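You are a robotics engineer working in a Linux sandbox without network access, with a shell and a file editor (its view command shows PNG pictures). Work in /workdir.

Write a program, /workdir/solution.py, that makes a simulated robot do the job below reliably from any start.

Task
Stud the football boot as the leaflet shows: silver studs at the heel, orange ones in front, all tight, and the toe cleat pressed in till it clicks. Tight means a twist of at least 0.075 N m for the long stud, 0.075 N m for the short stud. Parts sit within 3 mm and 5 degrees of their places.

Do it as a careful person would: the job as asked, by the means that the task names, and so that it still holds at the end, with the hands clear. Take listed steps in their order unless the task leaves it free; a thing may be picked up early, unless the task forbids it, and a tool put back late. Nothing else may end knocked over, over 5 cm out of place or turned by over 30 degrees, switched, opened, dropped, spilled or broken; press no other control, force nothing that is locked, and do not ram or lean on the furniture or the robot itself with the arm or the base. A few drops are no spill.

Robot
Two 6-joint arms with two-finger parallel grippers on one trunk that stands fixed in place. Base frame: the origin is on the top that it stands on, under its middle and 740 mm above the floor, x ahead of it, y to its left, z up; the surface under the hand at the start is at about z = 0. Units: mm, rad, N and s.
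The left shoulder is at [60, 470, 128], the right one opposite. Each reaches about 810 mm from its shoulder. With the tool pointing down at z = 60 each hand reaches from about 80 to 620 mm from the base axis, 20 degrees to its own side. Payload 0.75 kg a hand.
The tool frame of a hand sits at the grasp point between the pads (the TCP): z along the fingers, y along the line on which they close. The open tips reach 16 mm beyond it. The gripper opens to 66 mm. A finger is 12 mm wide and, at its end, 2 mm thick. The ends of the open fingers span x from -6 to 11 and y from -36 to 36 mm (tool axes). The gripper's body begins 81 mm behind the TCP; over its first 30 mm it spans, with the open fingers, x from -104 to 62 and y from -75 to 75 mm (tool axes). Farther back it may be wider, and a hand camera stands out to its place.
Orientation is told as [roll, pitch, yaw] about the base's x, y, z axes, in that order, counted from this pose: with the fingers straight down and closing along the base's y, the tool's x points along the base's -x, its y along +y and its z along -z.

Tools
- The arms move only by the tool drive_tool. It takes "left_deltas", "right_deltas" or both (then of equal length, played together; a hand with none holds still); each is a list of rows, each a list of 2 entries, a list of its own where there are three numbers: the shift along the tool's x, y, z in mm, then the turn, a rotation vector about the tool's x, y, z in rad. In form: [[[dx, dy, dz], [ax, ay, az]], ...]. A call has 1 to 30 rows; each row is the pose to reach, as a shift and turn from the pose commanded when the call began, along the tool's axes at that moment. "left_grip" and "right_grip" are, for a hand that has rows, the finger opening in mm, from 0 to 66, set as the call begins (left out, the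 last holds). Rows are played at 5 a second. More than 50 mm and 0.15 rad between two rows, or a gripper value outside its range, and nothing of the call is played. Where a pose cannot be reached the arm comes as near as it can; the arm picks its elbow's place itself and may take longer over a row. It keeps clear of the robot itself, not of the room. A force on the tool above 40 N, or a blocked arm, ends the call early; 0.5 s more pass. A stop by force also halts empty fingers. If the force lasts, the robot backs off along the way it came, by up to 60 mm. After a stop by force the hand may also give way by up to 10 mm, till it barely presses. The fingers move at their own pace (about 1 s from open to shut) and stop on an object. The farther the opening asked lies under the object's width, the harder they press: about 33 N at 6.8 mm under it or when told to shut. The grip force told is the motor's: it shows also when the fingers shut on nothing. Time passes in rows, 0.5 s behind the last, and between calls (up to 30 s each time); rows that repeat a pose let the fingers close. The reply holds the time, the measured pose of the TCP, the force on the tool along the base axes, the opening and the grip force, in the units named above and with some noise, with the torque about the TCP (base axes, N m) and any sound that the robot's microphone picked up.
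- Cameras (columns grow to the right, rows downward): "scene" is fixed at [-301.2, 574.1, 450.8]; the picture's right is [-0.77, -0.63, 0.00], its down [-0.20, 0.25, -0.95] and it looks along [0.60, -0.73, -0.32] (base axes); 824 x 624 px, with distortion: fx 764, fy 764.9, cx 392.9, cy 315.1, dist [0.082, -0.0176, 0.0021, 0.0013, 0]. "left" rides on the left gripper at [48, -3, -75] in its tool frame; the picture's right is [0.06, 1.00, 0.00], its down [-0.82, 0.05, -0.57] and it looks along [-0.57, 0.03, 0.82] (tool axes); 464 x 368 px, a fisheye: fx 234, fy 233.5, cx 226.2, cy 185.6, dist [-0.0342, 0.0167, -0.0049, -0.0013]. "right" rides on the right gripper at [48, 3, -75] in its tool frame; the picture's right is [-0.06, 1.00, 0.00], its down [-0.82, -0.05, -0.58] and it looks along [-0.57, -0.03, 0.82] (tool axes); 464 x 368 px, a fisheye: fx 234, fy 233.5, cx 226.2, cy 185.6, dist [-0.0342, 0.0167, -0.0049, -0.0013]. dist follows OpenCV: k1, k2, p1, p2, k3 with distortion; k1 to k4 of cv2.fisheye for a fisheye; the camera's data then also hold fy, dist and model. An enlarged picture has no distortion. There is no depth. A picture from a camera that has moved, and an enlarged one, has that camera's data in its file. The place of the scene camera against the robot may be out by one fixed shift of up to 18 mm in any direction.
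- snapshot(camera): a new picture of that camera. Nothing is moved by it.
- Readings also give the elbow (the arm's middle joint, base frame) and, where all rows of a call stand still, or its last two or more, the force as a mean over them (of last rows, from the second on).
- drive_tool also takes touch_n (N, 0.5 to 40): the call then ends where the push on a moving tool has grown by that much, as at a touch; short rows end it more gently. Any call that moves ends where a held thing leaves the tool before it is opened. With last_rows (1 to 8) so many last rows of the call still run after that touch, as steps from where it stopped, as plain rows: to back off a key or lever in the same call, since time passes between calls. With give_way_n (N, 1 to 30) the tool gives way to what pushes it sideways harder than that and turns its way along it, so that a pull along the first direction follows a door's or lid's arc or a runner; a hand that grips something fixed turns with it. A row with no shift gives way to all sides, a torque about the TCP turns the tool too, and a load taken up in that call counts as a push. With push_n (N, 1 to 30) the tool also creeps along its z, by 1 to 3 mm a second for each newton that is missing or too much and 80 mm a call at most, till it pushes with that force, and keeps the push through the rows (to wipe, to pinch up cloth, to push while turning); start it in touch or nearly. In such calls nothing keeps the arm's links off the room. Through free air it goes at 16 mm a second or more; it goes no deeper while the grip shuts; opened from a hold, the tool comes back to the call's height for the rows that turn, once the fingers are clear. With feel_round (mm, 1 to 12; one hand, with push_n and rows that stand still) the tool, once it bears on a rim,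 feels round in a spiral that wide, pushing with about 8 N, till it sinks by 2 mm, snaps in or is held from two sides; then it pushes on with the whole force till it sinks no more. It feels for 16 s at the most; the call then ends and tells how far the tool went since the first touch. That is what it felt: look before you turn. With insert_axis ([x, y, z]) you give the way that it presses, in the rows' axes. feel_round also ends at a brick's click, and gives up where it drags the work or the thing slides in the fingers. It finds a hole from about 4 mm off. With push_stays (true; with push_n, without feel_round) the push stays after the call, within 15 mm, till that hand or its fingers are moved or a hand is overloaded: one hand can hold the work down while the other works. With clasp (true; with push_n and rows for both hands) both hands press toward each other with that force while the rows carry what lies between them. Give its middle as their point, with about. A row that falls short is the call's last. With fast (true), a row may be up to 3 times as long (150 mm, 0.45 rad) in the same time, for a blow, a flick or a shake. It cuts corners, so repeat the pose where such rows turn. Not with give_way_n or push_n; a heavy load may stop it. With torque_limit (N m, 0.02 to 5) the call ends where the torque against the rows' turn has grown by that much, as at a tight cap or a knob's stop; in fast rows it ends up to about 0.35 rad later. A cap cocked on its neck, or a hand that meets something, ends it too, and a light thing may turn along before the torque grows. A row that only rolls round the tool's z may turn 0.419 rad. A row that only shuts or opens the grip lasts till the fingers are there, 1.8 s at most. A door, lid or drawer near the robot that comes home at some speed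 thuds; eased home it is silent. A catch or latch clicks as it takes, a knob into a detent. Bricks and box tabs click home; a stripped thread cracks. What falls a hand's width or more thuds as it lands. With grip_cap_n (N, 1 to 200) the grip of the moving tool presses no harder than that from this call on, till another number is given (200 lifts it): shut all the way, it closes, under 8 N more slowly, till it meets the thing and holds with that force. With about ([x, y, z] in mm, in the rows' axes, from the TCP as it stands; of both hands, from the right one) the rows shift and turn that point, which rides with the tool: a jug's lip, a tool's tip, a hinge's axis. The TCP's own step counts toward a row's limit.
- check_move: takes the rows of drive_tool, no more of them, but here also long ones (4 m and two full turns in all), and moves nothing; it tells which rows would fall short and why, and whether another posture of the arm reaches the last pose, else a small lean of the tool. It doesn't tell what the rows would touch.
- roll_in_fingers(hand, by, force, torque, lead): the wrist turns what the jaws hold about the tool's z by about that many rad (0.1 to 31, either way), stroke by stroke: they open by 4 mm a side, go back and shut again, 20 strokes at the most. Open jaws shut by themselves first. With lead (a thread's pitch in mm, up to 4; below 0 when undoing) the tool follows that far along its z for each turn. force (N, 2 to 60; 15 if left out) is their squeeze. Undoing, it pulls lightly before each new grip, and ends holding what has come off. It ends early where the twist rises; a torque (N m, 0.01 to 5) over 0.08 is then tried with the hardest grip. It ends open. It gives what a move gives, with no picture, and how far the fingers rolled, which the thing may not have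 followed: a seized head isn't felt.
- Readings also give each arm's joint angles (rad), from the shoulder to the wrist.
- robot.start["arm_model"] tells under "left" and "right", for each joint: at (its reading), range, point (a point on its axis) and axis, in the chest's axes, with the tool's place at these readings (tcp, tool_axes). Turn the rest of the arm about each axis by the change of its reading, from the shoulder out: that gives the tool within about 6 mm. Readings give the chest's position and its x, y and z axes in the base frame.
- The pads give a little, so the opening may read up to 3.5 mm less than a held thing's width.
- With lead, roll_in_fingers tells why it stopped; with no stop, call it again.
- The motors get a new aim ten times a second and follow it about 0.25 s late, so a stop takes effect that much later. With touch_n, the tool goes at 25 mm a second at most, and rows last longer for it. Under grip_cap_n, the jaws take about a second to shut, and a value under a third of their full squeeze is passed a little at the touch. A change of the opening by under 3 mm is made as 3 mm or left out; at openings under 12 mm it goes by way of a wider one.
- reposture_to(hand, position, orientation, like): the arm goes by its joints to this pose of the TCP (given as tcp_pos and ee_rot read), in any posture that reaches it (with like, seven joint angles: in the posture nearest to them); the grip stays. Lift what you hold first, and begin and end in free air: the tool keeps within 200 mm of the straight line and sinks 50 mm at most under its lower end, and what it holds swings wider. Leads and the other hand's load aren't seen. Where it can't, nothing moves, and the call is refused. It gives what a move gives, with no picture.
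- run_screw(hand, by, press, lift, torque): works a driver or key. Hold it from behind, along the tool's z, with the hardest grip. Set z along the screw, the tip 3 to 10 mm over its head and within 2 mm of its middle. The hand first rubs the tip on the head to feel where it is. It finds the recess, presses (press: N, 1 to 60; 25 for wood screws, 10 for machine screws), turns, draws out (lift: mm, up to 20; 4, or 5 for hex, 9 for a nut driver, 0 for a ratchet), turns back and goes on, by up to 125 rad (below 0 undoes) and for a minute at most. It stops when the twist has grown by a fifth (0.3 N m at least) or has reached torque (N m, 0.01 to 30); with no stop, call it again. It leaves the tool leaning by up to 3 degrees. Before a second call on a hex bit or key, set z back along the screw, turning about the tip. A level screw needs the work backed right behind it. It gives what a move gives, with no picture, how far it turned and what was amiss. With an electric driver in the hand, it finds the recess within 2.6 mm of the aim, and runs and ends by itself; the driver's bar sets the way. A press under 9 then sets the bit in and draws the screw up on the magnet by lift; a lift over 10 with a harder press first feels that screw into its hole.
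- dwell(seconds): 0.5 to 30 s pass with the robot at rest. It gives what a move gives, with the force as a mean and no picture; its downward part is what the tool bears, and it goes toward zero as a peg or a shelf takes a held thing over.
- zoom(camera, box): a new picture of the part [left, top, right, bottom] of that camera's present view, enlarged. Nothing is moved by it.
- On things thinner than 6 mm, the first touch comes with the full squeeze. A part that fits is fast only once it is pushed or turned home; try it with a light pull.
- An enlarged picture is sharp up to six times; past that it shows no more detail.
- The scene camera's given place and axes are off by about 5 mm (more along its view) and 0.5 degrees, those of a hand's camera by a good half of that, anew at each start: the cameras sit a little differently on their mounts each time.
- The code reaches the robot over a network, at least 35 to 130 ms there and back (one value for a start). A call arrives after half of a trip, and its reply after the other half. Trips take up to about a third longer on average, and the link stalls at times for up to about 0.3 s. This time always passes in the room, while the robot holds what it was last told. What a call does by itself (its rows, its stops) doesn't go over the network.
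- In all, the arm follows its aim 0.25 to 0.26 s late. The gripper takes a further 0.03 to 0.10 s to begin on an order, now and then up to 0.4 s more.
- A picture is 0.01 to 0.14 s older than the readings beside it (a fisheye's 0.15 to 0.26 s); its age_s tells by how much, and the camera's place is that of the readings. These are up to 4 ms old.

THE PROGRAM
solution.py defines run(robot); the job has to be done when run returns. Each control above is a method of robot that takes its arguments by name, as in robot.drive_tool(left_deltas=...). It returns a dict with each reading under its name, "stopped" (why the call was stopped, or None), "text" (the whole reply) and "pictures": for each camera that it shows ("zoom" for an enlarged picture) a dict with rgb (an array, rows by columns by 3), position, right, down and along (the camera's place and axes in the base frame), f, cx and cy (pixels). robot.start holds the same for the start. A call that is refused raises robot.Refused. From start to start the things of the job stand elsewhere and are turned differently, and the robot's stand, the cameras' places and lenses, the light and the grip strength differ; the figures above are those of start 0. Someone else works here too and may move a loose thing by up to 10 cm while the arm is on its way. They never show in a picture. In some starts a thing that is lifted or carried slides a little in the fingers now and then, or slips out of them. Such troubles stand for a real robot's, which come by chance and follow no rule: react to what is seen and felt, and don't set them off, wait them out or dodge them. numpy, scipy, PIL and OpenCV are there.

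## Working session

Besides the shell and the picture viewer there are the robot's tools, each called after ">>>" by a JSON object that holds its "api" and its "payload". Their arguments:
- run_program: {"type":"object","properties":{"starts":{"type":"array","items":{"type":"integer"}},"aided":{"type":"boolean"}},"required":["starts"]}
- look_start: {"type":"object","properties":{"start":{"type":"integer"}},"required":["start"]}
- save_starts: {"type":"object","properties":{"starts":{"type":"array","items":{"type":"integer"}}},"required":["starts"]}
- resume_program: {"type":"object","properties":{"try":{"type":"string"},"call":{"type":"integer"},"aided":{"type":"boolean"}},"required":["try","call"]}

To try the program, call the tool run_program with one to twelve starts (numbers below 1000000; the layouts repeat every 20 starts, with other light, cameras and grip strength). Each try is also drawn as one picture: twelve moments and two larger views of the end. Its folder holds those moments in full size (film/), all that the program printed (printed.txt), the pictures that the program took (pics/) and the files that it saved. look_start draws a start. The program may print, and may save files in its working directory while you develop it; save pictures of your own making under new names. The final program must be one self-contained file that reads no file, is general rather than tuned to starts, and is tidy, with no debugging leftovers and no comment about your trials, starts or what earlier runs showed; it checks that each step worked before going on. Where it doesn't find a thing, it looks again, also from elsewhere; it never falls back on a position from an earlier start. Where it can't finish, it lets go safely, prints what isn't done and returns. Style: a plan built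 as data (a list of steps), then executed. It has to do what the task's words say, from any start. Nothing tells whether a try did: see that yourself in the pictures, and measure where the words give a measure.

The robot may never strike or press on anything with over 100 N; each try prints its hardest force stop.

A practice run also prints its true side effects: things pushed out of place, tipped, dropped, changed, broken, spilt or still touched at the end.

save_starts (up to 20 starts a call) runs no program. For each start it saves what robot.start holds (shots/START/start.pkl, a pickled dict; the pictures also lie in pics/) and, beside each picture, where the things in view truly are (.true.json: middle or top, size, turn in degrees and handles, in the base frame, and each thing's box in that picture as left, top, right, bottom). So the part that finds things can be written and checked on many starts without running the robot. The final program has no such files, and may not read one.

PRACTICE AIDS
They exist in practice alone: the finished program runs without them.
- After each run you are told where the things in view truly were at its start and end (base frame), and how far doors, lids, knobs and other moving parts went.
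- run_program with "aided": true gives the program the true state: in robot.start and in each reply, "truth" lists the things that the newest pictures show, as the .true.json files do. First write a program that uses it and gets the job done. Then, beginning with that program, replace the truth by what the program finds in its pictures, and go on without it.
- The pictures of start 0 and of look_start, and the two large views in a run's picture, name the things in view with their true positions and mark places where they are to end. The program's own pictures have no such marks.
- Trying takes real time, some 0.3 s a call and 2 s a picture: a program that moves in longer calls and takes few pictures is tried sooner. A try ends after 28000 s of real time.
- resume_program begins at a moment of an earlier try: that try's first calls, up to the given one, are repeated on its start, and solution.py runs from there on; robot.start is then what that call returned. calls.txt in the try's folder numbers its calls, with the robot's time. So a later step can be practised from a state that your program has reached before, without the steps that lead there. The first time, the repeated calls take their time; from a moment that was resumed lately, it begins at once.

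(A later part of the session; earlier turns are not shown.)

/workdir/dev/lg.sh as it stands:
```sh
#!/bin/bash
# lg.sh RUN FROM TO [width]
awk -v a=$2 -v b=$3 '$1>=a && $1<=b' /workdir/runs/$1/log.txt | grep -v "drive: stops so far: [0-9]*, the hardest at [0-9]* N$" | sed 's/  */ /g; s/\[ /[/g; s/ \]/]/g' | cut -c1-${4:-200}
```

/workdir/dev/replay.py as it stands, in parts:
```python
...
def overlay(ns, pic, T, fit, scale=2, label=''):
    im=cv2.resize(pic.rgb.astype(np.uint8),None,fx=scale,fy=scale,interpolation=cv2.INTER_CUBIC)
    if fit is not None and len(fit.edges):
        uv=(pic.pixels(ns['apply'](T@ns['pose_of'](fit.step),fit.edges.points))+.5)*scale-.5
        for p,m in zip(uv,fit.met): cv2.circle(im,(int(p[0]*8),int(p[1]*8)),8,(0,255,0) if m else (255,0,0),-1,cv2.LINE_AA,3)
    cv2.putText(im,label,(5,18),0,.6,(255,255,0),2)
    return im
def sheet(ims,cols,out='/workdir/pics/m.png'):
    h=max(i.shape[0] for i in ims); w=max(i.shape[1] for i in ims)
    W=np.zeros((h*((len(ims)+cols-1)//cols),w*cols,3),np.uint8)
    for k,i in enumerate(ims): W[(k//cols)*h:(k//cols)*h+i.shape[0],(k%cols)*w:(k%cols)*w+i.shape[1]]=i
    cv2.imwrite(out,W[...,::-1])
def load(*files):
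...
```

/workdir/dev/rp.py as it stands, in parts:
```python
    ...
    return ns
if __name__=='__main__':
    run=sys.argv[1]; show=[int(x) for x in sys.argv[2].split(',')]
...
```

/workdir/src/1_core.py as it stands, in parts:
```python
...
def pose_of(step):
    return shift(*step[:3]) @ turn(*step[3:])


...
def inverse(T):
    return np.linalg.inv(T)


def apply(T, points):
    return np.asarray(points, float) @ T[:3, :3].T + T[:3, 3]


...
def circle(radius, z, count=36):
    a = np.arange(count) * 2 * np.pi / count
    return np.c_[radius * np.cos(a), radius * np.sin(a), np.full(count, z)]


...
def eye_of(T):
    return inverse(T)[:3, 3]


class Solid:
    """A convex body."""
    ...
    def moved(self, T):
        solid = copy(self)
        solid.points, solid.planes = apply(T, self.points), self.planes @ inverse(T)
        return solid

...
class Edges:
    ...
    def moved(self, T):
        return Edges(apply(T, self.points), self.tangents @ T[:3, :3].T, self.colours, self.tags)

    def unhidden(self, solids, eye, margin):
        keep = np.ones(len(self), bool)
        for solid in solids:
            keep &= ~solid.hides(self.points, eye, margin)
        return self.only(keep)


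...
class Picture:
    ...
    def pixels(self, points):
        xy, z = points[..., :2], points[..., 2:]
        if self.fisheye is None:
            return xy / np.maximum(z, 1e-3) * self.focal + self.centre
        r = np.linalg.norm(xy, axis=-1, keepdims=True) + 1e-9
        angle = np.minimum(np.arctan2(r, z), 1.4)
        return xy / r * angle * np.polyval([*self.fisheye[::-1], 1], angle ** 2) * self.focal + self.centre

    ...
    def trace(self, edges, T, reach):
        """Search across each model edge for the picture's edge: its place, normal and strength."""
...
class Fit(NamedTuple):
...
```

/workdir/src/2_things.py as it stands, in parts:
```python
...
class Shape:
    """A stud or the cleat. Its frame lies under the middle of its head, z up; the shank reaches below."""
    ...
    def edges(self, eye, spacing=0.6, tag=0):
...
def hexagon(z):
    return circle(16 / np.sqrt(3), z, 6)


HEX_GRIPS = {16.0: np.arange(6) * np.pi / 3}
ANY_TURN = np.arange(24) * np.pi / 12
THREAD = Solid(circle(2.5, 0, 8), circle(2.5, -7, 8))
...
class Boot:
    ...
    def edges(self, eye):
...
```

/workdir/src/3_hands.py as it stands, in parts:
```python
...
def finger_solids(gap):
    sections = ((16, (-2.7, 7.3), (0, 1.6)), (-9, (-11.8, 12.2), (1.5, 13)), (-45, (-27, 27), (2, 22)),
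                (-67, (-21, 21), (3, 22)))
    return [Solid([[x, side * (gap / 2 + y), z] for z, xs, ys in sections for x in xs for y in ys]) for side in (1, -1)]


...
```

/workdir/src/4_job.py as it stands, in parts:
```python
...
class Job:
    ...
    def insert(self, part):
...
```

>>> {"api": "run_program", "payload": {"starts": [2,5,9,10,11,13,18,19], "aided": true}}

```text
start 2: the program ran to its end; ended at 475 s after 339 calls; force stops 0; side effects: none; picture: runs/020_start2/film.png
truly, at the start (base frame, mm): mounted football boot middle [259.0, 72.0, 85.0], turned -95.0 degrees; long stud middle [300.0, 243.0, 25.0], turned -89.0 degrees; long stud middle [240.0, 241.0, 25.0], turned -89.0 degrees; short stud middle [323.0, -177.0, 23.0], turned -89.0 degrees; short stud middle [268.0, -178.0, 23.0], turned -89.0 degrees; short stud middle [324.0, -232.0, 23.0], turned -89.0 degrees; short stud middle [269.0, -233.0, 23.0], turned -89.0 degrees; toe cleat middle [214.0, -207.0, 24.0], turned -89.0 degrees; stud kit board middle [274.0, 27.0, 10.0], turned -89.0 degrees; stud leaflet middle [570.0, 25.0, 133.0], turned -90.0 degrees
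truly, at the end (base frame, mm): mounted football boot middle [260.0, 72.0, 85.0], turned -95.0 degrees; long stud middle [248.0, 170.0, 168.0], turned 99.0 degrees; long stud middle [290.0, 166.0, 168.0], turned 54.0 degrees; short stud middle [323.0, -177.0, 23.0], turned -89.0 degrees; short stud middle [268.0, -178.0, 23.0], turned -89.0 degrees; short stud middle [325.0, -232.0, 23.0], turned -89.0 degrees; short stud middle [444.0, -39.0, 8.0], turned 144.0 degrees; toe cleat middle [214.0, -207.0, 24.0], turned -89.0 degrees
insert silver stud: the silver stud has not gone into its place
insert orange stud: the orange stud has not gone into its place
screw orange stud: the orange stud does not stand in its seat
screw orange stud: the orange stud does not stand in its seat
screw orange stud: the orange stud does not stand in its seat
screw orange stud: the orange stud does not stand in its seat
screw orange stud: the orange stud does not stand in its seat
screw orange stud: the orange stud does not stand in its seat
Not done: a silver stud is fast.
Not done: a silver stud is fast.
Not done: a orange stud is standing.
Not done: a orange stud is loose.
Not done: a orange stud is loose.
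Not done: a orange stud is loose.
Not done: a toe cleat is loose.
 339  475.1 END real 782.74

start 5: the program ran to its end; ended at 356 s after 205 calls; force stops 0; side effects: none; picture: runs/020_start5/film.png
truly, at the start (base frame, mm): mounted football boot middle [194.0, 45.0, 85.0], turned 85.0 degrees; long stud middle [244.0, 227.0, 25.0], turned -88.0 degrees; long stud middle [184.0, 225.0, 25.0], turned -88.0 degrees; short stud middle [272.0, -192.0, 23.0], turned -88.0 degrees; short stud middle [217.0, -194.0, 23.0], turned -88.0 degrees; short stud middle [274.0, -247.0, 23.0], turned -88.0 degrees; short stud middle [219.0, -249.0, 23.0], turned -88.0 degrees; toe cleat middle [163.0, -223.0, 24.0], turned -88.0 degrees; stud kit board middle [221.0, 11.0, 10.0], turned -88.0 degrees; stud leaflet middle [520.0, 26.0, 133.0], turned -92.0 degrees
truly, at the end (base frame, mm): mounted football boot middle [194.0, 45.0, 85.0], turned 85.0 degrees; long stud middle [245.0, 228.0, 25.0], turned -103.0 degrees; long stud middle [207.0, -52.0, 168.0], turned -65.0 degrees; short stud middle [272.0, -192.0, 23.0], turned -88.0 degrees; short stud middle [217.0, -194.0, 23.0], turned -88.0 degrees; short stud middle [274.0, -247.0, 23.0], turned -88.0 degrees; short stud middle [219.0, -249.0, 23.0], turned -88.0 degrees; toe cleat middle [163.0, -223.0, 24.0], turned -88.0 degrees
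insert silver stud: the boot is not where it was
insert silver stud: the boot is not where it was
insert silver stud: the boot is not where it was
insert silver stud: the boot is not where it was
insert silver stud: the boot is not where it was
insert silver stud: the boot is not where it was
Not done: a silver stud is fast.
Not done: a silver stud is loose.
Not done: a orange stud is loose.
Not done: a orange stud is loose.
Not done: a orange stud is loose.
Not done: a orange stud is loose.
Not done: a toe cleat is loose.
 205  355.5 END real 582.61

start 9: the program ran to its end; ended at 1158 s after 768 calls; force stops 0; side effects: none; picture: runs/020_start9/film.png
truly, at the start (base frame, mm): mounted football boot middle [258.0, -26.0, 85.0], turned -7.0 degrees; long stud middle [305.0, 290.0, 25.0], turned -90.0 degrees; long stud middle [245.0, 290.0, 25.0], turned -90.0 degrees; short stud middle [320.0, -130.0, 23.0], turned -90.0 degrees; short stud middle [265.0, -130.0, 23.0], turned -90.0 degrees; short stud middle [320.0, -185.0, 23.0], turned -90.0 degrees; short stud middle [265.0, -185.0, 23.0], turned -90.0 degrees; toe cleat middle [210.0, -157.0, 24.0], turned -90.0 degrees; stud kit board middle [275.0, 75.0, 10.0], turned -90.0 degrees; stud leaflet middle [570.0, 75.0, 133.0], turned -90.0 degrees
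truly, at the end (base frame, mm): mounted football boot middle [259.0, -28.0, 85.0], turned -8.0 degrees; long stud middle [166.0, 6.0, 168.0], turned -9.0 degrees; long stud middle [161.0, -35.0, 168.0], turned -113.0 degrees; short stud middle [276.0, -62.0, 166.0], turned 142.0 degrees; short stud middle [325.0, -72.0, 166.0], turned 142.0 degrees; short stud middle [285.0, 0.0, 166.0], turned -143.0 degrees; short stud middle [333.0, -10.0, 166.0], turned 66.0 degrees; toe cleat middle [368.0, -50.0, 164.0], turned -8.0 degrees
screw orange stud: the orange stud does not stand in its seat
 768 1158.1 END real 1833.31

start 10: the program ran to its end; ended at 1316 s after 881 calls; force stops 0; side effects: none; picture: runs/020_start10/film.png
truly, at the start (base frame, mm): mounted football boot middle [268.0, -46.0, 85.0], turned 52.0 degrees; long stud middle [305.0, 190.0, 25.0], turned -90.0 degrees; long stud middle [245.0, 190.0, 25.0], turned -90.0 degrees; short stud middle [320.0, -230.0, 23.0], turned -90.0 degrees; short stud middle [265.0, -230.0, 23.0], turned -90.0 degrees; short stud middle [320.0, -285.0, 23.0], turned -90.0 degrees; short stud middle [265.0, -285.0, 23.0], turned -90.0 degrees; toe cleat middle [210.0, -258.0, 24.0], turned -90.0 degrees
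truly, at the end (base frame, mm): mounted football boot middle [269.0, -46.0, 85.0], turned 52.0 degrees; long stud middle [193.0, -109.0, 168.0], turned -158.0 degrees; long stud middle [226.0, -135.0, 168.0], turned -23.0 degrees; short stud middle [307.0, -48.0, 166.0], turned -113.0 degrees; short stud middle [258.0, -10.0, 166.0], turned -113.0 degrees; short stud middle [340.0, -11.0, 166.0], turned -174.0 degrees; short stud middle [291.0, 27.0, 166.0], turned 53.0 degrees; toe cleat middle [343.0, 38.0, 164.0], turned -128.0 degrees
insert silver stud: the boot is not where it was
insert silver stud: the silver stud has not gone into its place
insert orange stud: the orange stud has not gone into its place
screw orange stud: the orange stud is not gripped by its flats
 881 1316.4 END real 2024.09

start 11: the program ran to its end; ended at 1152 s after 801 calls; force stops 0; side effects: none; picture: runs/020_start11/film.png
truly, at the start (base frame, mm): mounted football boot middle [224.0, -97.0, 83.0], turned -179.0 degrees; long stud middle [301.0, 191.0, 25.0], turned -89.0 degrees; long stud middle [241.0, 191.0, 25.0], turned -89.0 degrees; short stud middle [321.0, -228.0, 23.0], turned -89.0 degrees; short stud middle [266.0, -229.0, 23.0], turned -89.0 degrees; short stud middle [322.0, -283.0, 23.0], turned -89.0 degrees; short stud middle [267.0, -284.0, 23.0], turned -89.0 degrees; toe cleat middle [212.0, -257.0, 24.0], turned -89.0 degrees; stud kit board middle [274.0, -24.0, 10.0], turned -89.0 degrees; stud leaflet middle [573.0, -44.0, 133.0], turned -89.0 degrees
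truly, at the end (base frame, mm): mounted football boot middle [221.0, -95.0, 83.0], turned -180.0 degrees; long stud middle [317.0, -73.0, 168.0], turned -150.0 degrees; long stud middle [317.0, -115.0, 168.0], turned 165.0 degrees; short stud middle [149.0, -123.0, 164.0], turned 60.0 degrees; short stud middle [199.0, -126.0, 164.0], turned 31.0 degrees; short stud middle [149.0, -61.0, 164.0], turned 120.0 degrees; short stud middle [198.0, -64.0, 164.0], turned 166.0 degrees; toe cleat middle [109.0, -90.0, 162.0], turned 1.0 degrees
insert orange stud: the orange stud has not gone into its place
insert orange stud: the orange stud has not gone into its place
insert orange stud: the orange stud has not gone into its place
insert orange stud: the orange stud has not gone into its place
insert orange stud: the orange stud has not gone into its place
insert orange stud: the orange stud has not gone into its place
 801 1152.2 END real 1922.53

start 13: the program ran to its end; ended at 1197 s after 772 calls; force stops 0; side effects: none; picture: runs/020_start13/film.png
truly, at the start (base frame, mm): mounted football boot middle [277.0, 84.0, 85.0], turned 9.0 degrees; long stud middle [305.0, 190.0, 25.0], turned -90.0 degrees; long stud middle [245.0, 190.0, 25.0], turned -90.0 degrees; short stud middle [320.0, -230.0, 23.0], turned -90.0 degrees; short stud middle [265.0, -230.0, 23.0], turned -90.0 degrees; short stud middle [320.0, -285.0, 23.0], turned -90.0 degrees; short stud middle [265.0, -285.0, 23.0], turned -90.0 degrees; toe cleat middle [210.0, -257.0, 24.0], turned -90.0 degrees; stud kit board middle [275.0, -25.0, 10.0], turned -90.0 degrees; stud leaflet middle [570.0, -26.0, 133.0], turned -88.0 degrees
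truly, at the end (base frame, mm): mounted football boot middle [278.0, 84.0, 85.0], turned 9.0 degrees; long stud middle [180.0, 89.0, 168.0], turned -171.0 degrees; long stud middle [186.0, 48.0, 168.0], turned -157.0 degrees; short stud middle [305.0, 57.0, 166.0], turned -51.0 degrees; short stud middle [354.0, 62.0, 166.0], turned 129.0 degrees; short stud middle [295.0, 118.0, 166.0], turned -112.0 degrees; short stud middle [344.0, 123.0, 166.0], turned -21.0 degrees; toe cleat middle [389.0, 96.0, 164.0], turned 10.0 degrees
 772 1197.0 END real 1920.31

start 18: the program ran to its end; ended at 1230 s after 837 calls; force stops 0; side effects: none; picture: runs/020_start18/film.png
truly, at the start (base frame, mm): mounted football boot middle [233.0, -57.0, 83.0], turned 162.0 degrees; long stud middle [305.0, 190.0, 25.0], turned -90.0 degrees; long stud middle [245.0, 190.0, 25.0], turned -90.0 degrees; short stud middle [320.0, -230.0, 23.0], turned -90.0 degrees; short stud middle [265.0, -230.0, 23.0], turned -90.0 degrees; short stud middle [320.0, -285.0, 23.0], turned -90.0 degrees; short stud middle [265.0, -285.0, 23.0], turned -90.0 degrees; toe cleat middle [210.0, -257.0, 24.0], turned -90.0 degrees; stud kit board middle [275.0, -25.0, 10.0], turned -90.0 degrees; stud leaflet middle [570.0, -19.0, 133.0], turned -92.0 degrees
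truly, at the end (base frame, mm): mounted football boot middle [230.0, -57.0, 83.0], turned 162.0 degrees; long stud middle [327.0, -66.0, 168.0], turned -167.0 degrees; long stud middle [314.0, -106.0, 168.0], turned 26.0 degrees; short stud middle [199.0, -79.0, 164.0], turned 101.0 degrees; short stud middle [152.0, -62.0, 164.0], turned -93.0 degrees; short stud middle [217.0, -20.0, 165.0], turned 102.0 degrees; short stud middle [171.0, -2.0, 164.0], turned 178.0 degrees; toe cleat middle [125.0, -17.0, 162.0], turned -18.0 degrees
insert orange stud: the orange stud has not gone into its place
inspect toe cleat: the toe cleat is not home
press toe cleat: the toe cleat does not click
press toe cleat: the toe cleat does not click
press toe cleat: the toe cleat does not click
press toe cleat: the toe cleat does not click
press toe cleat: the toe cleat does not click
press toe cleat: the toe cleat does not click
Not done: a toe cleat is standing.
 837 1229.7 END real 1879.45

start 19: the program ran to its end; ended at 962 s after 640 calls; force stops 1, the hardest at 40 N; side effects: none; picture: runs/020_start19/film.png
truly, at the start (base frame, mm): mounted football boot middle [240.0, 109.0, 85.0], turned -57.0 degrees; long stud middle [298.0, 286.0, 25.0], turned -88.0 degrees; long stud middle [238.0, 285.0, 25.0], turned -88.0 degrees; short stud middle [325.0, -133.0, 23.0], turned -88.0 degrees; short stud middle [270.0, -135.0, 23.0], turned -88.0 degrees; short stud middle [327.0, -188.0, 23.0], turned -88.0 degrees; short stud middle [272.0, -190.0, 23.0], turned -88.0 degrees; toe cleat middle [216.0, -164.0, 24.0], turned -88.0 degrees; stud kit board middle [274.0, 71.0, 10.0], turned -88.0 degrees; stud leaflet middle [571.0, 64.0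, 133.0], turned -90.0 degrees
truly, at the end (base frame, mm): mounted football boot middle [244.0, 109.0, 85.0], turned -56.0 degrees; long stud middle [207.0, 201.0, 168.0], turned -57.0 degrees; long stud middle [173.0, 177.0, 168.0], turned 154.0 degrees; short stud middle [326.0, -133.0, 23.0], turned -73.0 degrees; short stud middle [230.0, 74.0, 166.0], turned -177.0 degrees; short stud middle [307.0, 65.0, 166.0], turned -132.0 degrees; short stud middle [281.0, 108.0, 166.0], turned 123.0 degrees; toe cleat middle [216.0, -164.0, 24.0], turned -88.0 degrees
insert orange stud: stopped in row 3 (right hand): the force on the tool passed its limit at 40 N (the readings are from after the stop); the commanded pose is now the measured one
insert orange stud: the orange stud is not where it was
insert orange stud: the orange stud has not gone into its place
insert orange stud: no place for the orange stud is in reach
insert orange stud: no place for the orange stud is in reach
insert orange stud: no place for the orange stud is in reach
insert orange stud: no place for the orange stud is in reach
insert orange stud: no place for the orange stud is in reach
insert orange stud: no place for the orange stud is in reach
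Not done: a silver stud is fast.
Not done: a silver stud is fast.
Not done: a orange stud is fast.
Not done: a orange stud is fast.
Not done: a orange stud is fast.
Not done: a orange stud is loose.
Not done: a toe cleat is loose.
 640  961.6 END real 1546.04
```

```bash
cd /workdir; grep -n "SETBACK" runs/020_start2/log.txt | cut -c1-110; dev/lg.sh 020_start2 240 305 200 | grep -v "renew\|settle\|  grip" | sed 's/ sag.*//' | tail -52
```

```text
154: 150  214.8 !! SETBACK the silver stud has not gone into its place
282: 278  402.0 !! SETBACK the orange stud has not gone into its place
314: 307  439.7 !! SETBACK the orange stud does not stand in its seat
320: 313  444.9 !! SETBACK the orange stud does not stand in its seat
326: 319  450.2 !! SETBACK the orange stud does not stand in its seat
332: 325  455.5 !! SETBACK the orange stud does not stand in its seat
338: 331  461.0 !! SETBACK the orange stud does not stand in its seat
344: 337  466.3 !! SETBACK the orange stud does not stand in its seat
 255 378.7 trim r [0.26 1.09 1.47]
 256 380.0 trim r [0.79 0.97 0.83]
 257 381.2 trim r [-0.35 -0.18 -0.5]
 258 381.2 measure orange stud share 0.80 step [0.17 -0.05 0.17 -0.02 0.01 -0.04] local [-9.72 -259.5 20.09 -0.08 0.02] in tool [2.95 -0.4 18.] [([270.0, -233.0, 23.0], -89.0, 0)]
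 259 383.0 grip (5.0, 4) q7 -0.42 F [-2.8, -1.4, 0.2] T [-0.11, 0.07, 0.02] gap 14.80 29.30
 261 385.8 measure orange stud share 0.77 step [0.9 1.25 -1.52 -0.56 0.43 -0.15] local [2.38 -0.16 20.45 -118.9 15.7] in tool [2.38 -0.16 20.45] [([273.0, -234.0, 215.0], -90.0, 1)]
 261 385.8 LODGE orange stud 
 263 389.9 track r boot True share 0.92 n 341 step [-0.54 6.08 2.52] pose [265.14 70.1 163.22 -94.84 0.08]
 265 392.0 measure orange stud share 0.72 step [0.04 -0.02 -2.34 -0.23 -0. 0.04] local [3.01 -0.19 22.7 -118.94 15.9] in tool [3.01 -0.19 22.7] [([288.0, 44.0, 193.0], -35.0, 1)]
 266 392.0 track r boot True share 0.85 n 345 step [0.28 -0.21 1.73] pose [265.04 70.05 163.24 -94.84 0.06]
 268 395.2 trim r [0.66 -1.07 0.46]
 269 396.4 trim r [-0.13 -0.12 0.89]
 270 397.7 trim r [-0.13 -0.3 2.19]
 271 398.9 trim r [-0.24 0.07 0.18]
 272 398.9 track r boot True share 0.85 n 305 step [0.13 0.01 1.26] pose [264.99 70.01 163.28 -94.87 0.05]
 272 398.9 off_seat [0.31 9.34]
 273 400.4 trim r [-0.24 0.01 -0.94]
 274 400.4 track r boot True share 0.84 n 290 step [-0.53 0.37 -2.81] pose [264.79 69.91 163.27 -94.93 0.05]
 275 400.4 measure orange stud share 0.79 step [0.49 1.06 -0.47 -1.54 0.84 -0.02] local [2.02 -0.09 23.47 -118.71 17.65] in tool [2.02 -0.09 23.47] [([288.0, 47.0, 172.0], -35.0, 4)]
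 275 400.4 off_seat [1.32 6.02]
 276 402.0 trim r [-1.24 1.34 -0.18]
 277 402.0 track r boot True share 0.85 n 302 step [0.63 -0.04 2.22] pose [264.93 69.86 163.29 -94.91 0.05]
 278 402.0 measure orange stud share 0.70 step [0.33 0.22 -0.04 2.21 -1.38 0.04] local [1.69 -0.26 23.62 -119.09 15.05] in tool [1.69 -0.26 23.62] [([288.0, 47.0, 172.0], -35.0, 0)]
 278 402.0 off_seat [2.36 2.07]
 278 402.0 !! SETBACK the orange stud has not gone into its place
 278 402.0 RECOVER
 279 403.6 grip (37.9,) q7 -0.06 F [-0.9, 0.6, -1.9] T [-0.06, -0.11, 0.0] gap 37.90 0.10
 280 406.0 INSERT orange stud
 280 406.0 LODGE orange stud 
 282 407.9 track r boot True share 0.88 n 295 step [0.26 0.43 0.13] pose [265.13 70.66 163.46 -94.91 0.13]
 284 409.4 measure orange stud share 0.74 step [0.12 0.21 -0.29 -0.42 0.27 -0.09] local [1.54 -0.27 23.96 -118.94 15.55] in tool [1.54 -0.27 23.96] [([289.0, 47.0, 183.0], -50.0, 2)]
 285 409.4 track r boot True share 0.85 n 333 step [-0.06 0.19 0.54] pose [265.28 70.52 163.46 -94.94 0.11]
 286 411.0 trim r [-1.22 -0.19 4.5]
 288 413.6 trim r [0.51 -1.15 2.38]
 289 414.8 trim r [0.95 -0.67 -5.87]
 290 416.0 trim r [0.79 -0.1 0.4]
 291 416.0 track r boot True share 0.84 n 314 step [0.07 -0.02 0.72] pose [265.35 70.54 163.45 -94.96 0.11]
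 291 416.0 off_seat [0.89 10.1]
 292 417.6 trim r [-0.69 1.09 1.95]
 293 418.8 trim r [-0.3 0.33 0.61]
 294 420.0 trim r [-0.41 -0.73 1.18]
 295 421.3 trim r [0.12 0.12 0.82]
 296 421.3 track r boot True share 0.83 n 318 step [-0. 0.17 -0.17] pose [265.34 70.54 163.46 -94.97 0.11]
 296 421.3 off_seat [0.11 11.01]
 297 422.6 trim r [-0.41 0.27 -0.96]
 298 422.6 track r boot True share 0.81 n 292 step [-0.12 -0.31 -0.09] pose [265.28 70.59 163.44 -94.94 0.1]
 299 422.6 measure orange stud share 0.74 step [0.02 0.02 0.01 0.31 -0.21 -0.03] local [1.51 -0.28 23.96 -118.97 15.18] in tool [1.51 -0.28 23.96] [([289.0, 44.0, 173.0], -50.0, 1)]
 299 422.6 off_seat [0.18 3.71]
 300 424.2 grip (28.0,) q7 -0.68 F [-3.5, -6.5, -3.3] T [0.15, 0.0, -0.06] gap 27.80 0.00
 301 426.3 drive: heard: thud
 301 426.3 SCREW orange stud
 304 438.1 track l boot True share 0.98 n 318 step [-0.8 -0.15 0.29] pose [264.95 71.02 163.31 -95.05 0.11]
```

```bash
cd /workdir && python dev/rp.py 020_start2 252,258,261,265,275,278,284,299 - 0.7; dev/lg.sh 020_start2 244 255 200 | sed 's/ sag.*//'
```

```text
insert silver stud: the silver stud has not gone into its place
insert orange stud: the orange stud has not gone into its place
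shown
 244 358.4 renew l [-0.13 -0.05 0.01 -0.07 0.93 -2.03]
 244 358.4 renew l [-0.13 -0.05 0.01 -0.07 0.93 -2.03]
 244 358.4 INSERT orange stud
 244 358.4 off_seat [288.84 -143.52]
 244 358.4 off_seat [231.26 -143.52]
 244 358.4 off_seat [242.03 -143.52]
 244 358.4 route orange stud ('right', array([-0.73, -1.27, 18.84, -120. , 15.]), 16.0)
 244 358.4 FETCH orange stud right hand 
 244 358.4 renew l [-0.13 -0.05 0.01 -0.07 0.93 -2.03]
 244 358.4 renew l [-0.13 -0.05 0.01 -0.07 0.93 -2.03]
 247 368.0 track r kit board True share 0.98 n 335 step [-14.89 2.71 -0.24] pose [279.86 24.52 0.01 1.95 0.03]
 249 372.1 track r kit board True share 0.99 n 375 step [1.52 -0.33 1.05] pose [279.47 24. 0.02 1.84 0.03]
 251 374.1 track r kit board True share 0.99 n 319 step [1.18 -0.36 0.8] pose [279.08 23.67 0.04 1.57 0.04]
 252 374.1 measure orange stud share 0.89 step [0.1 0.56 -0.08 0.07 -0.16 -0.04] local [-9.9 -259.44 19.92 -0.04 0.17] in tool [9.17 -0.73 40.49] [([270.0, -233.0, 23.0], -89.0, 0)]
 254 377.5 trim r [1.51 0.76 1.14]
 255 378.7 trim r [0.26 1.09 1.47]
```

View /workdir/pics/m.png

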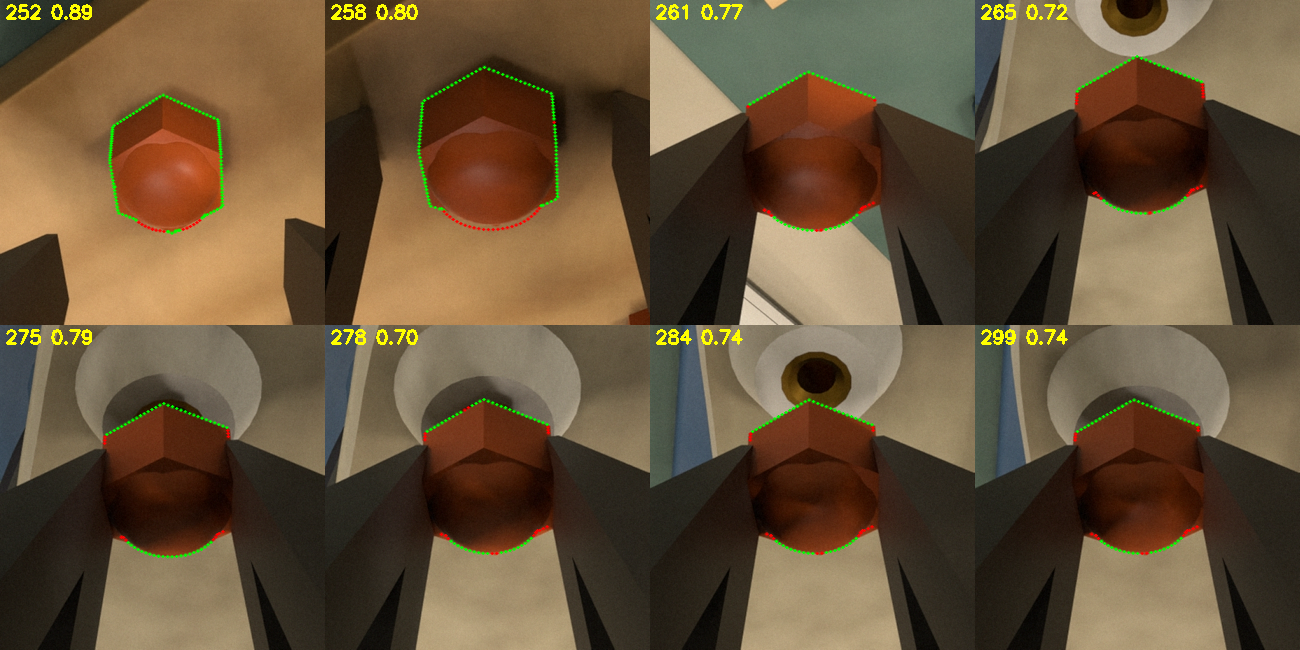

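```bash
cd /workdir && cat dev/c1.py dev/c2.py; sed -n 1,40p dev/replay.py | head -50; free -m | head -2; python - <<'EOF'
import json,glob
for t in json.load(open(glob.glob('/workdir/shots/0/pics/*scene*.true.json')[0])).get('things',[]) if False else []: pass
d=json.load(open(glob.glob('/workdir/shots/0/pics/*scene*.true.json')[0]))
for t in (d if isinstance(d,list) else d.get('things',d)): print({k:v for k,v in t.items() if k!='box'})
EOF
```

```text
import sys; sys.path.insert(0,'/workdir/dev')
from rp import *
out=[]
for run in sys.argv[1:]:
    def hook(ns,F):
        W=ns['World']; m0=W.measure
        def measure(s,hand,part,pic,spread):
            r=m0(s,hand,part,pic,spread)
            out.append(dict(run=run,i=F.i,name=part.name,holder=getattr(part.holder,'name',''),state=part.state,file=F.files[F.i],data={k:v for k,v in F.log[F.i][2]['pictures']['zoom'].items()},
               cam=ns['inverse'](hand.pose@hand.mount),holder_pose=part.holder.pose,local=part.local.copy(),mount=hand.mount,gap=hand.gap,spread=spread,share=r[1],res=r[0]))
            return r
        W.measure=measure
    import io,contextlib
    with contextlib.redirect_stdout(io.StringIO()):
        try: replay(run,hook=hook)
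        except Exception as e: print(e,file=sys.stderr)
pickle.dump(out,open('/tmp/zooms_%s.pkl'%sys.argv[1],'wb')); print(len(out))
import sys; sys.path.insert(0,'/workdir/dev')
from rp import *
from scipy.optimize import least_squares
ns={}; exec(''.join(open(f).read() for f in sorted(glob.glob('/workdir/src/*.py'))),ns); globals().update(ns)
np.set_printoptions(precision=2,suppress=True,linewidth=200)
Z=[z for f in glob.glob('/tmp/zooms_*.pkl') for z in pickle.load(open(f,'rb'))]
Z=[z for z in Z if z['name']=='toe cleat' and z['holder']=='kit board']
views=[]
for z in Z:
    pic=Picture({**z['data'],'rgb':cv2.imread(z['file'])[...,::-1]})
    views.append((pic,z['cam']@z['holder_pose']@shift(-65,-232.5,20)))
F=__import__('replay').Fake('014_start4')
views+=[(Picture(F.log[i][2]['pictures']['zoom']),T) for p,i,T in F.extra0[6:10]]
def pts(P): return np.vstack([rectangle(P[0]-P[5],P[1]-P[5],0),rectangle(P[0],P[1],P[5]),rectangle(P[0],P[1],P[2]),rectangle(P[3],P[1],P[4]-P[5]),rectangle(P[3],P[1]-P[5],P[4])])
P=np.array([12.5,5.8,9.6,8.6,14.5,.6]); n=6; D=np.zeros((len(views),6))
for reach in (14,8,5,3,3):
    data=[]
    for (pic,T),d in zip(views,D):
        Tn=T@pose_of(d); E=Edges.along(Solid(pts(P)).outline(eye_of(Tn)),(0.7,0,-0.7),.8); f,_,s=pic.trace(E,Tn,reach); data.append(f[s>5])
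    def res(x):
        d=x[n:].reshape(-1,6); out=[]
        for (pic,T),e,f in zip(views,d,data):
            h=ConvexHull(pic.pixels(apply(T@pose_of(e),pts(x[:n])))).equations; out.append((f@h[:,:2].T+h[:,2]).max(1))
        return np.concatenate(out+[(d/[.5,.5,.15,.003,.003,.01]).ravel()*reach/4*.5,(x[:n]-P)*.1])
    s=least_squares(res,np.r_[P,D.ravel()],loss='soft_l1',f_scale=reach/4,max_nfev=10,x_scale='jac'); P=s.x[:n]; D=s.x[n:].reshape(-1,6)
    print(P,np.median(np.abs(s.fun)))
print(D[:,:3].T)
ims=[]
for (pic,T),d in zip(views,D):
    E=Edges.along(Solid(pts(P)).outline(eye_of(T@pose_of(d))),spacing=.8); ims.append(overlay(ns,pic,T,Fit(d,None,E,np.ones(len(E),bool)),.7))
sheet(ims,4)
import pickle, sys, numpy as np, cv2
class Fake:
    class Refused(Exception): pass
    def __init__(s, run):
        s.log, s.extra0 = pickle.load(open(f'/workdir/runs/{run}/log.pkl','rb')); s.start=s.log[0][2]; s.i=0; s.extra=[]
    def __getattr__(s, name):
        def g(**kw):
            s.i+=1
            if s.i>=len(s.log): raise StopIteration
            n,k,r=s.log[s.i]
            if n!=name: raise StopIteration(f'diverged at {s.i}: {n} vs {name}')
            return r
        return g
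def overlay(ns, pic, T, fit, scale=2, label=''):
    im=cv2.resize(pic.rgb.astype(np.uint8),None,fx=scale,fy=scale,interpolation=cv2.INTER_CUBIC)
    if fit is not None and len(fit.edges):
        uv=(pic.pixels(ns['apply'](T@ns['pose_of'](fit.step),fit.edges.points))+.5)*scale-.5
        for p,m in zip(uv,fit.met): cv2.circle(im,(int(p[0]*8),int(p[1]*8)),8,(0,255,0) if m else (255,0,0),-1,cv2.LINE_AA,3)
    cv2.putText(im,label,(5,18),0,.6,(255,255,0),2)
    return im
def sheet(ims,cols,out='/workdir/pics/m.png'):
    h=max(i.shape[0] for i in ims); w=max(i.shape[1] for i in ims)
    W=np.zeros((h*((len(ims)+cols-1)//cols),w*cols,3),np.uint8)
    for k,i in enumerate(ims): W[(k//cols)*h:(k//cols)*h+i.shape[0],(k%cols)*w:(k%cols)*w+i.shape[1]]=i
    cv2.imwrite(out,W[...,::-1])
def load(*files):
    ns={}
    exec(compile(''.join(open('/workdir/'+f).read() for f in files),'all','exec'),ns)
    fits={}
    f0=ns['Picture'].fit
    def fit(self,model,T,*a,**k):
        r=f0(self,model,T,*a,**k); self.last=(T,r); return r
    ns['Picture'].fit=fit
    i0=ns['Picture'].__init__; pics=[]
    def init(self,d): i0(self,d); self.last=(None,None); pics.append(self)
    ns['Picture'].__init__=init
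    return ns,pics
               total        used        free      shared  buff/cache   available
Mem:            3984         340        3538          13         335        3644
{'name': 'mounted football boot', 'centre': [220.0, 5.0, 85.0], 'size': [275.0, 120.0, 157.0], 'yaw': -65.0, 'tilt': 0, 'foot_top_z': [6.0, 163.0]}
{'name': 'long stud', 'centre': [255.0, 240.0, 25.0], 'size': [16.0, 18.0, 24.0], 'yaw': -90.0, 'tilt': 0, 'foot_top_z': [13.0, 37.0]}
{'name': 'long stud', 'centre': [195.0, 240.0, 25.0], 'size': [16.0, 18.0, 24.0], 'yaw': -90.0, 'tilt': 0, 'foot_top_z': [13.0, 37.0]}
{'name': 'short stud', 'centre': [270.0, -180.0, 23.0], 'size': [16.0, 18.0, 20.0], 'yaw': -90.0, 'tilt': 0, 'foot_top_z': [13.0, 33.0]}
{'name': 'short stud', 'centre': [215.0, -180.0, 23.0], 'size': [16.0, 18.0, 20.0], 'yaw': -90.0, 'tilt': 0, 'foot_top_z': [13.0, 33.0]}
{'name': 'short stud', 'centre': [270.0, -235.0, 23.0], 'size': [16.0, 18.0, 20.0], 'yaw': -90.0, 'tilt': 0, 'foot_top_z': [13.0, 33.0]}
{'name': 'short stud', 'centre': [215.0, -235.0, 23.0], 'size': [16.0, 18.0, 20.0], 'yaw': -90.0, 'tilt': 0, 'foot_top_z': [13.0, 33.0]}
{'name': 'toe cleat', 'centre': [160.0, -207.0, 24.0], 'size': [12.0, 25.0, 20.0], 'yaw': -90.0, 'tilt': 0, 'foot_top_z': [15.0, 34.0]}
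{'name': 'stud kit board', 'centre': [225.0, 25.0, 10.0], 'size': [600.0, 240.0, 20.0], 'yaw': -90.0, 'tilt': 0, 'foot_top_z': [0.0, 20.0]}
{'name': 'stud leaflet', 'centre': [520.0, 25.0, 133.0], 'size': [420.0, 193.0, 265.0], 'yaw': -90.0, 'tilt': 0, 'foot_top_z': [0.0, 265.0]}
```

```bash
cd /workdir && rm -f /tmp/zooms_*.pkl; (python dev/c1.py 020_start2 020_start5 020_start9 020_start10 & python dev/c1.py 020_start11 020_start13 020_start18 020_start19; wait) 2>&1 | tail -3
cat > dev/c3.py <<'EOF'
import sys; sys.path.insert(0,'/workdir/dev')
from rp import *
ns={}; exec(''.join(open(f).read() for f in sorted(glob.glob('/workdir/src/*.py'))),ns); globals().update(ns)
Z=[z for f in glob.glob('/tmp/zooms_*.pkl') for z in pickle.load(open(f,'rb'))]
for z in Z:
    T=z['cam']@z['holder_pose']@z['res']; e=eye_of(T); z['T']=T; z['el']=np.degrees(np.arctan2(np.linalg.norm(e[:2]),e[2]-8)); z['d']=np.linalg.norm(e)
if __name__=='__main__':
    name=sys.argv[1]
    Z=sorted([z for z in Z if z['name']==name and z['d']<125],key=lambda z:z['el']); print(len(Z))
    want=np.linspace(Z[0]['el'],Z[-1]['el'],6); ims=[]
    for held in (False,True):
      for w in want:
        z=min((z for z in Z if ('hand' in z['holder'])==held),key=lambda z:abs(z['el']-w))
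        im=cv2.imread(z['file'])[...,::-1].copy(); im=np.clip(255*(im/255.)**0.75,0,255).astype(np.uint8)[80:400,70:390]
        im=np.ascontiguousarray(im); cv2.putText(im,'%s %d el %.0f sh %.2f'%(z['run'][9:],z['i'],z['el'],z['share']),(5,18),0,.6,(255,255,0),2); ims.append(im)
    sheet(ims,4)
EOF
python dev/c3.py "silver stud"
```

```text
301
442
241
```

View /workdir/pics/m.png

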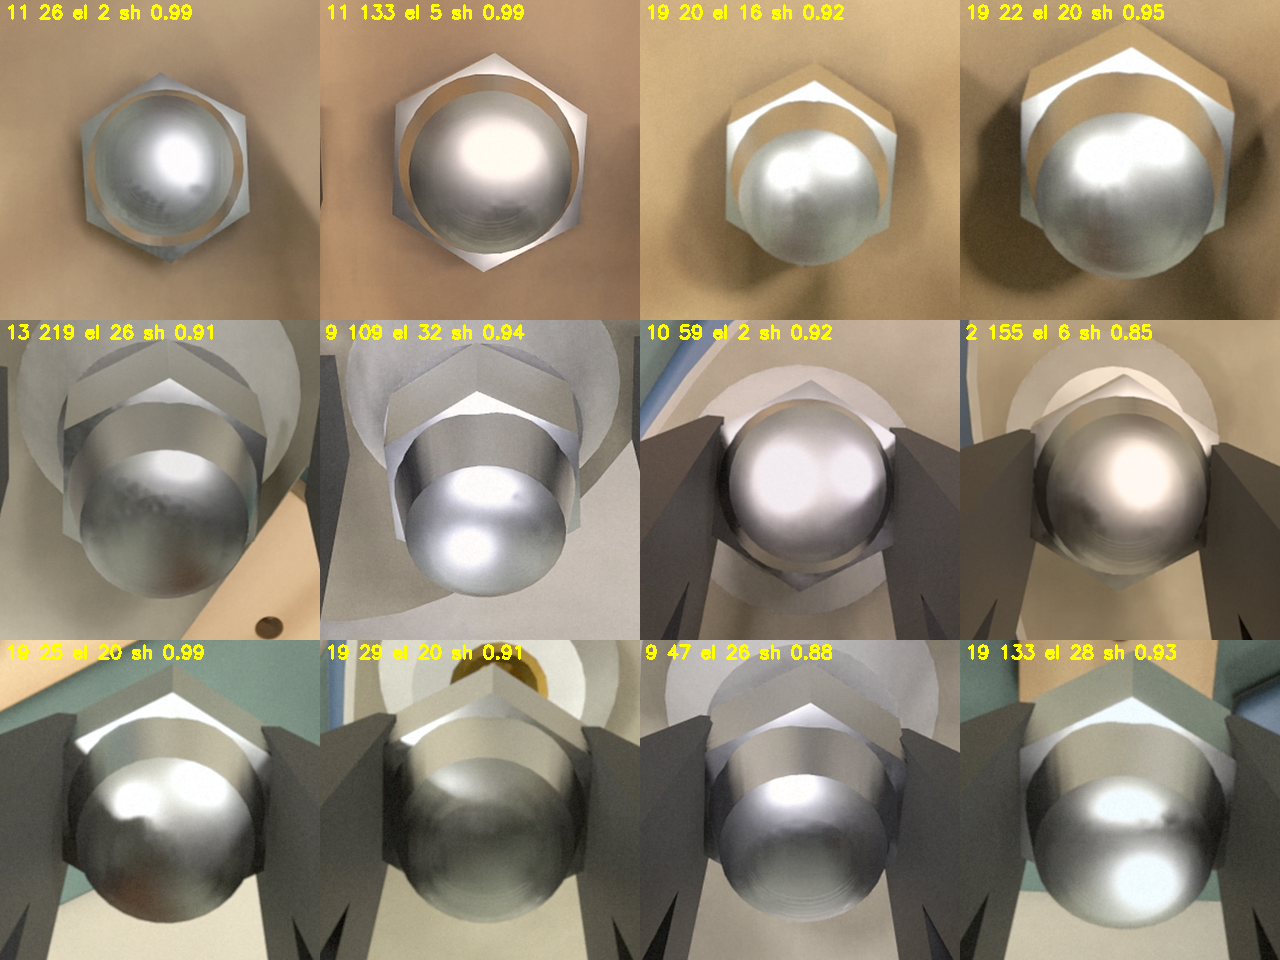

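```bash
cd /workdir && cat > dev/c4.py <<'EOF'
import sys; sys.path.insert(0,'/workdir/dev')
from c3 import *
from scipy.optimize import least_squares
from scipy.sparse import lil_matrix
np.set_printoptions(precision=2,suppress=True,linewidth=200)
name=sys.argv[1]; rng=np.random.default_rng(0)
Z=[z for z in Z if z['name']==name and z['d']<125 and z['share']>0.7]
kit=sorted([z for z in Z if z['holder']=='kit board'],key=lambda z:z['el']); boot=[z for z in Z if z['holder']=='boot']
pick=[min(kit,key=lambda z:abs(z['el']-w)+rng.random()) for w in np.linspace(kit[0]['el'],kit[-1]['el'],14)]+list(rng.choice(boot,8))
views=[(Picture({**z['data'],'rgb':cv2.imread(z['file'])[...,::-1]}),z['T'],z) for z in pick]
if name=='orange stud':
    P=np.array([9,7.9,7.4,6.0,3.8,12.6]); 
    def model(P): return [np.vstack([hexagon(0),hexagon(P[0])]),np.vstack([circle(P[1],P[0]),circle(P[2],10),circle(P[3],11),circle(P[4],12),[[0,0,P[5]]]])],[np.vstack([hexagon(P[0]),hexagon(P[0])[:1]])]
    col=(-0.7,1,0)
else:
    P=np.array([9,7.9,6.4,16,17]); 
    def model(P): return [np.vstack([hexagon(0),hexagon(P[0])]),np.vstack([circle(P[1],P[0]),circle(P[2],P[3]),[[0,0,P[4]]]])],[np.vstack([c,c[:1]]) for c in (hexagon(P[0]),circle(P[2],P[3]),circle(P[1],P[0]))]
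    col=(0,0,0)
n=len(P); P0=P.copy(); D=np.zeros((len(views),6))
def shape(P):
    s,c=model(P); return Shape([Solid(x) for x in s],THREAD,HEX_GRIPS,ANY_TURN,col,[x[:-1] for x in c])
def segd(f,L):
    a,b=L[:-1],L[1:]; d=b-a; t=np.clip(((f[:,None]-a)*d).sum(2)/(d*d).sum(1),0,1); r=f[:,None]-a-t[...,None]*d
    k=(r*r).sum(2).argmin(1); i=np.arange(len(f)); return np.linalg.norm(r[i,k],axis=1)*np.sign(d[k,0]*r[i,k,1]-d[k,1]*r[i,k,0])
for reach in (9,5,3,3):
    data=[]; S=shape(P)
    for (pic,T,z),d in zip(views,D):
        Tn=T@pose_of(d); E=S.edges(eye_of(Tn),0.8)
        E=E.moved(Tn).unhidden([s.moved(inverse(z['mount'])) for s in finger_solids(z['gap'])],np.zeros(3),0.5).moved(inverse(Tn))
        f,_,s=pic.trace(E,Tn,reach); ok=s>3; uv=pic.pixels(apply(Tn,E.points))
        which=np.where(E.tags==0,-1,np.argmin([np.abs(segd(uv,pic.pixels(apply(Tn,c)))) for c in model(P)[1]],0))
        data.append((f[ok],which[ok]))
    def one(P,e,pic,T,f,w):
        s,c=model(P); Tn=T@pose_of(e); out=np.zeros(len(f))
        hs=[ConvexHull(pic.pixels(apply(Tn,x))).equations for x in s]
        out[w<0]=np.min([(f[w<0]@h[:,:2].T+h[:,2]).max(1) for h in hs],0)
        for k,cc in enumerate(c):
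            if (w==k).any(): out[w==k]=segd(f[w==k],pic.pixels(apply(Tn,cc)))
        return np.r_[out,e/[1,1,.7,.01,.01,.05]*reach/4]
    def res(x): return np.concatenate([one(x[:n],e,pic,T,*dd) for (pic,T,z),e,dd in zip(views,x[n:].reshape(-1,6),data)]+[(x[:n]-P0)*.3])
    sp=lil_matrix((sum(len(f)+6 for f,_ in data)+n,n+D.size)); sp[:,:n]=1; a=0
    for k,(f,_) in enumerate(data): sp[a:a+len(f)+6,n+6*k:n+6*k+6]=1; a+=len(f)+6
    s=least_squares(res,np.r_[P,D.ravel()],loss='soft_l1',f_scale=reach/4,max_nfev=15,x_scale='jac',jac_sparsity=sp,diff_step=None); P=s.x[:n]; D=s.x[n:].reshape(-1,6)
    print(P,np.median(np.abs(s.fun)))
print(np.array([z['el'] for _,_,z in views]).round()); print(np.array([(z['res']@pose_of(d))[2,3] for (_,_,z),d in zip(views,D)]))
ims=[]; S=shape(P)
for (pic,T,z),d in list(zip(views,D))[::2][:8]:
    E=S.edges(eye_of(T@pose_of(d)),0.8); ims.append(overlay(ns,pic,T,Fit(d,None,E,np.ones(len(E),bool)),1)[80:400,70:390])
sheet(ims,4)
EOF
python dev/c4.py "silver stud"; python dev/c4.py "orange stud"
```

```text
[ 8.9   7.77  6.44 15.76 17.  ] 0.39251467124860273
[ 8.91  7.6   6.43 15.61 17.  ] 0.21847302581463435
[ 8.92  7.57  6.42 15.59 17.  ] 0.18554659244589927
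[ 8.91  7.57  6.42 15.58 17.  ] 0.18220173735453848
[ 3.  5.  5.  5.  5. 16. 16. 16. 20. 20. 22. 22. 27. 28. 31. 30. 22. 27. 31. 27. 28. 28.]
[20.86 20.91 20.69 20.69 20.44 21.24 21.24 21.24 21.19 21.19 20.64 20.64 20.4  20.35  1.19 -0.06 -0.07  0.6   0.48  2.41  2.1   0.91]
[ 8.84  7.9   7.29  6.    3.8  12.6 ] 0.14253068515878908
[ 8.84  7.9   7.28  6.    3.8  12.6 ] 0.11563837431452839
[ 8.84  7.9   7.29  6.    3.8  12.6 ] 0.1097480957383965
[ 8.84  7.9   7.29  6.    3.8  12.6 ] 0.11048832010361817
[ 2.  5.  9. 11. 12. 19. 21. 27. 28. 30. 36. 36. 44. 44. 29. 27. 29. 27. 28. 30. 30. 31.]
[20.46 20.37 20.23 20.86 15.63 20.13 20.29 20.85 20.26 20.61 20.33 20.33 20.51 20.51  3.77  2.35  2.31  0.53  0.67  3.    0.    0.48]
```

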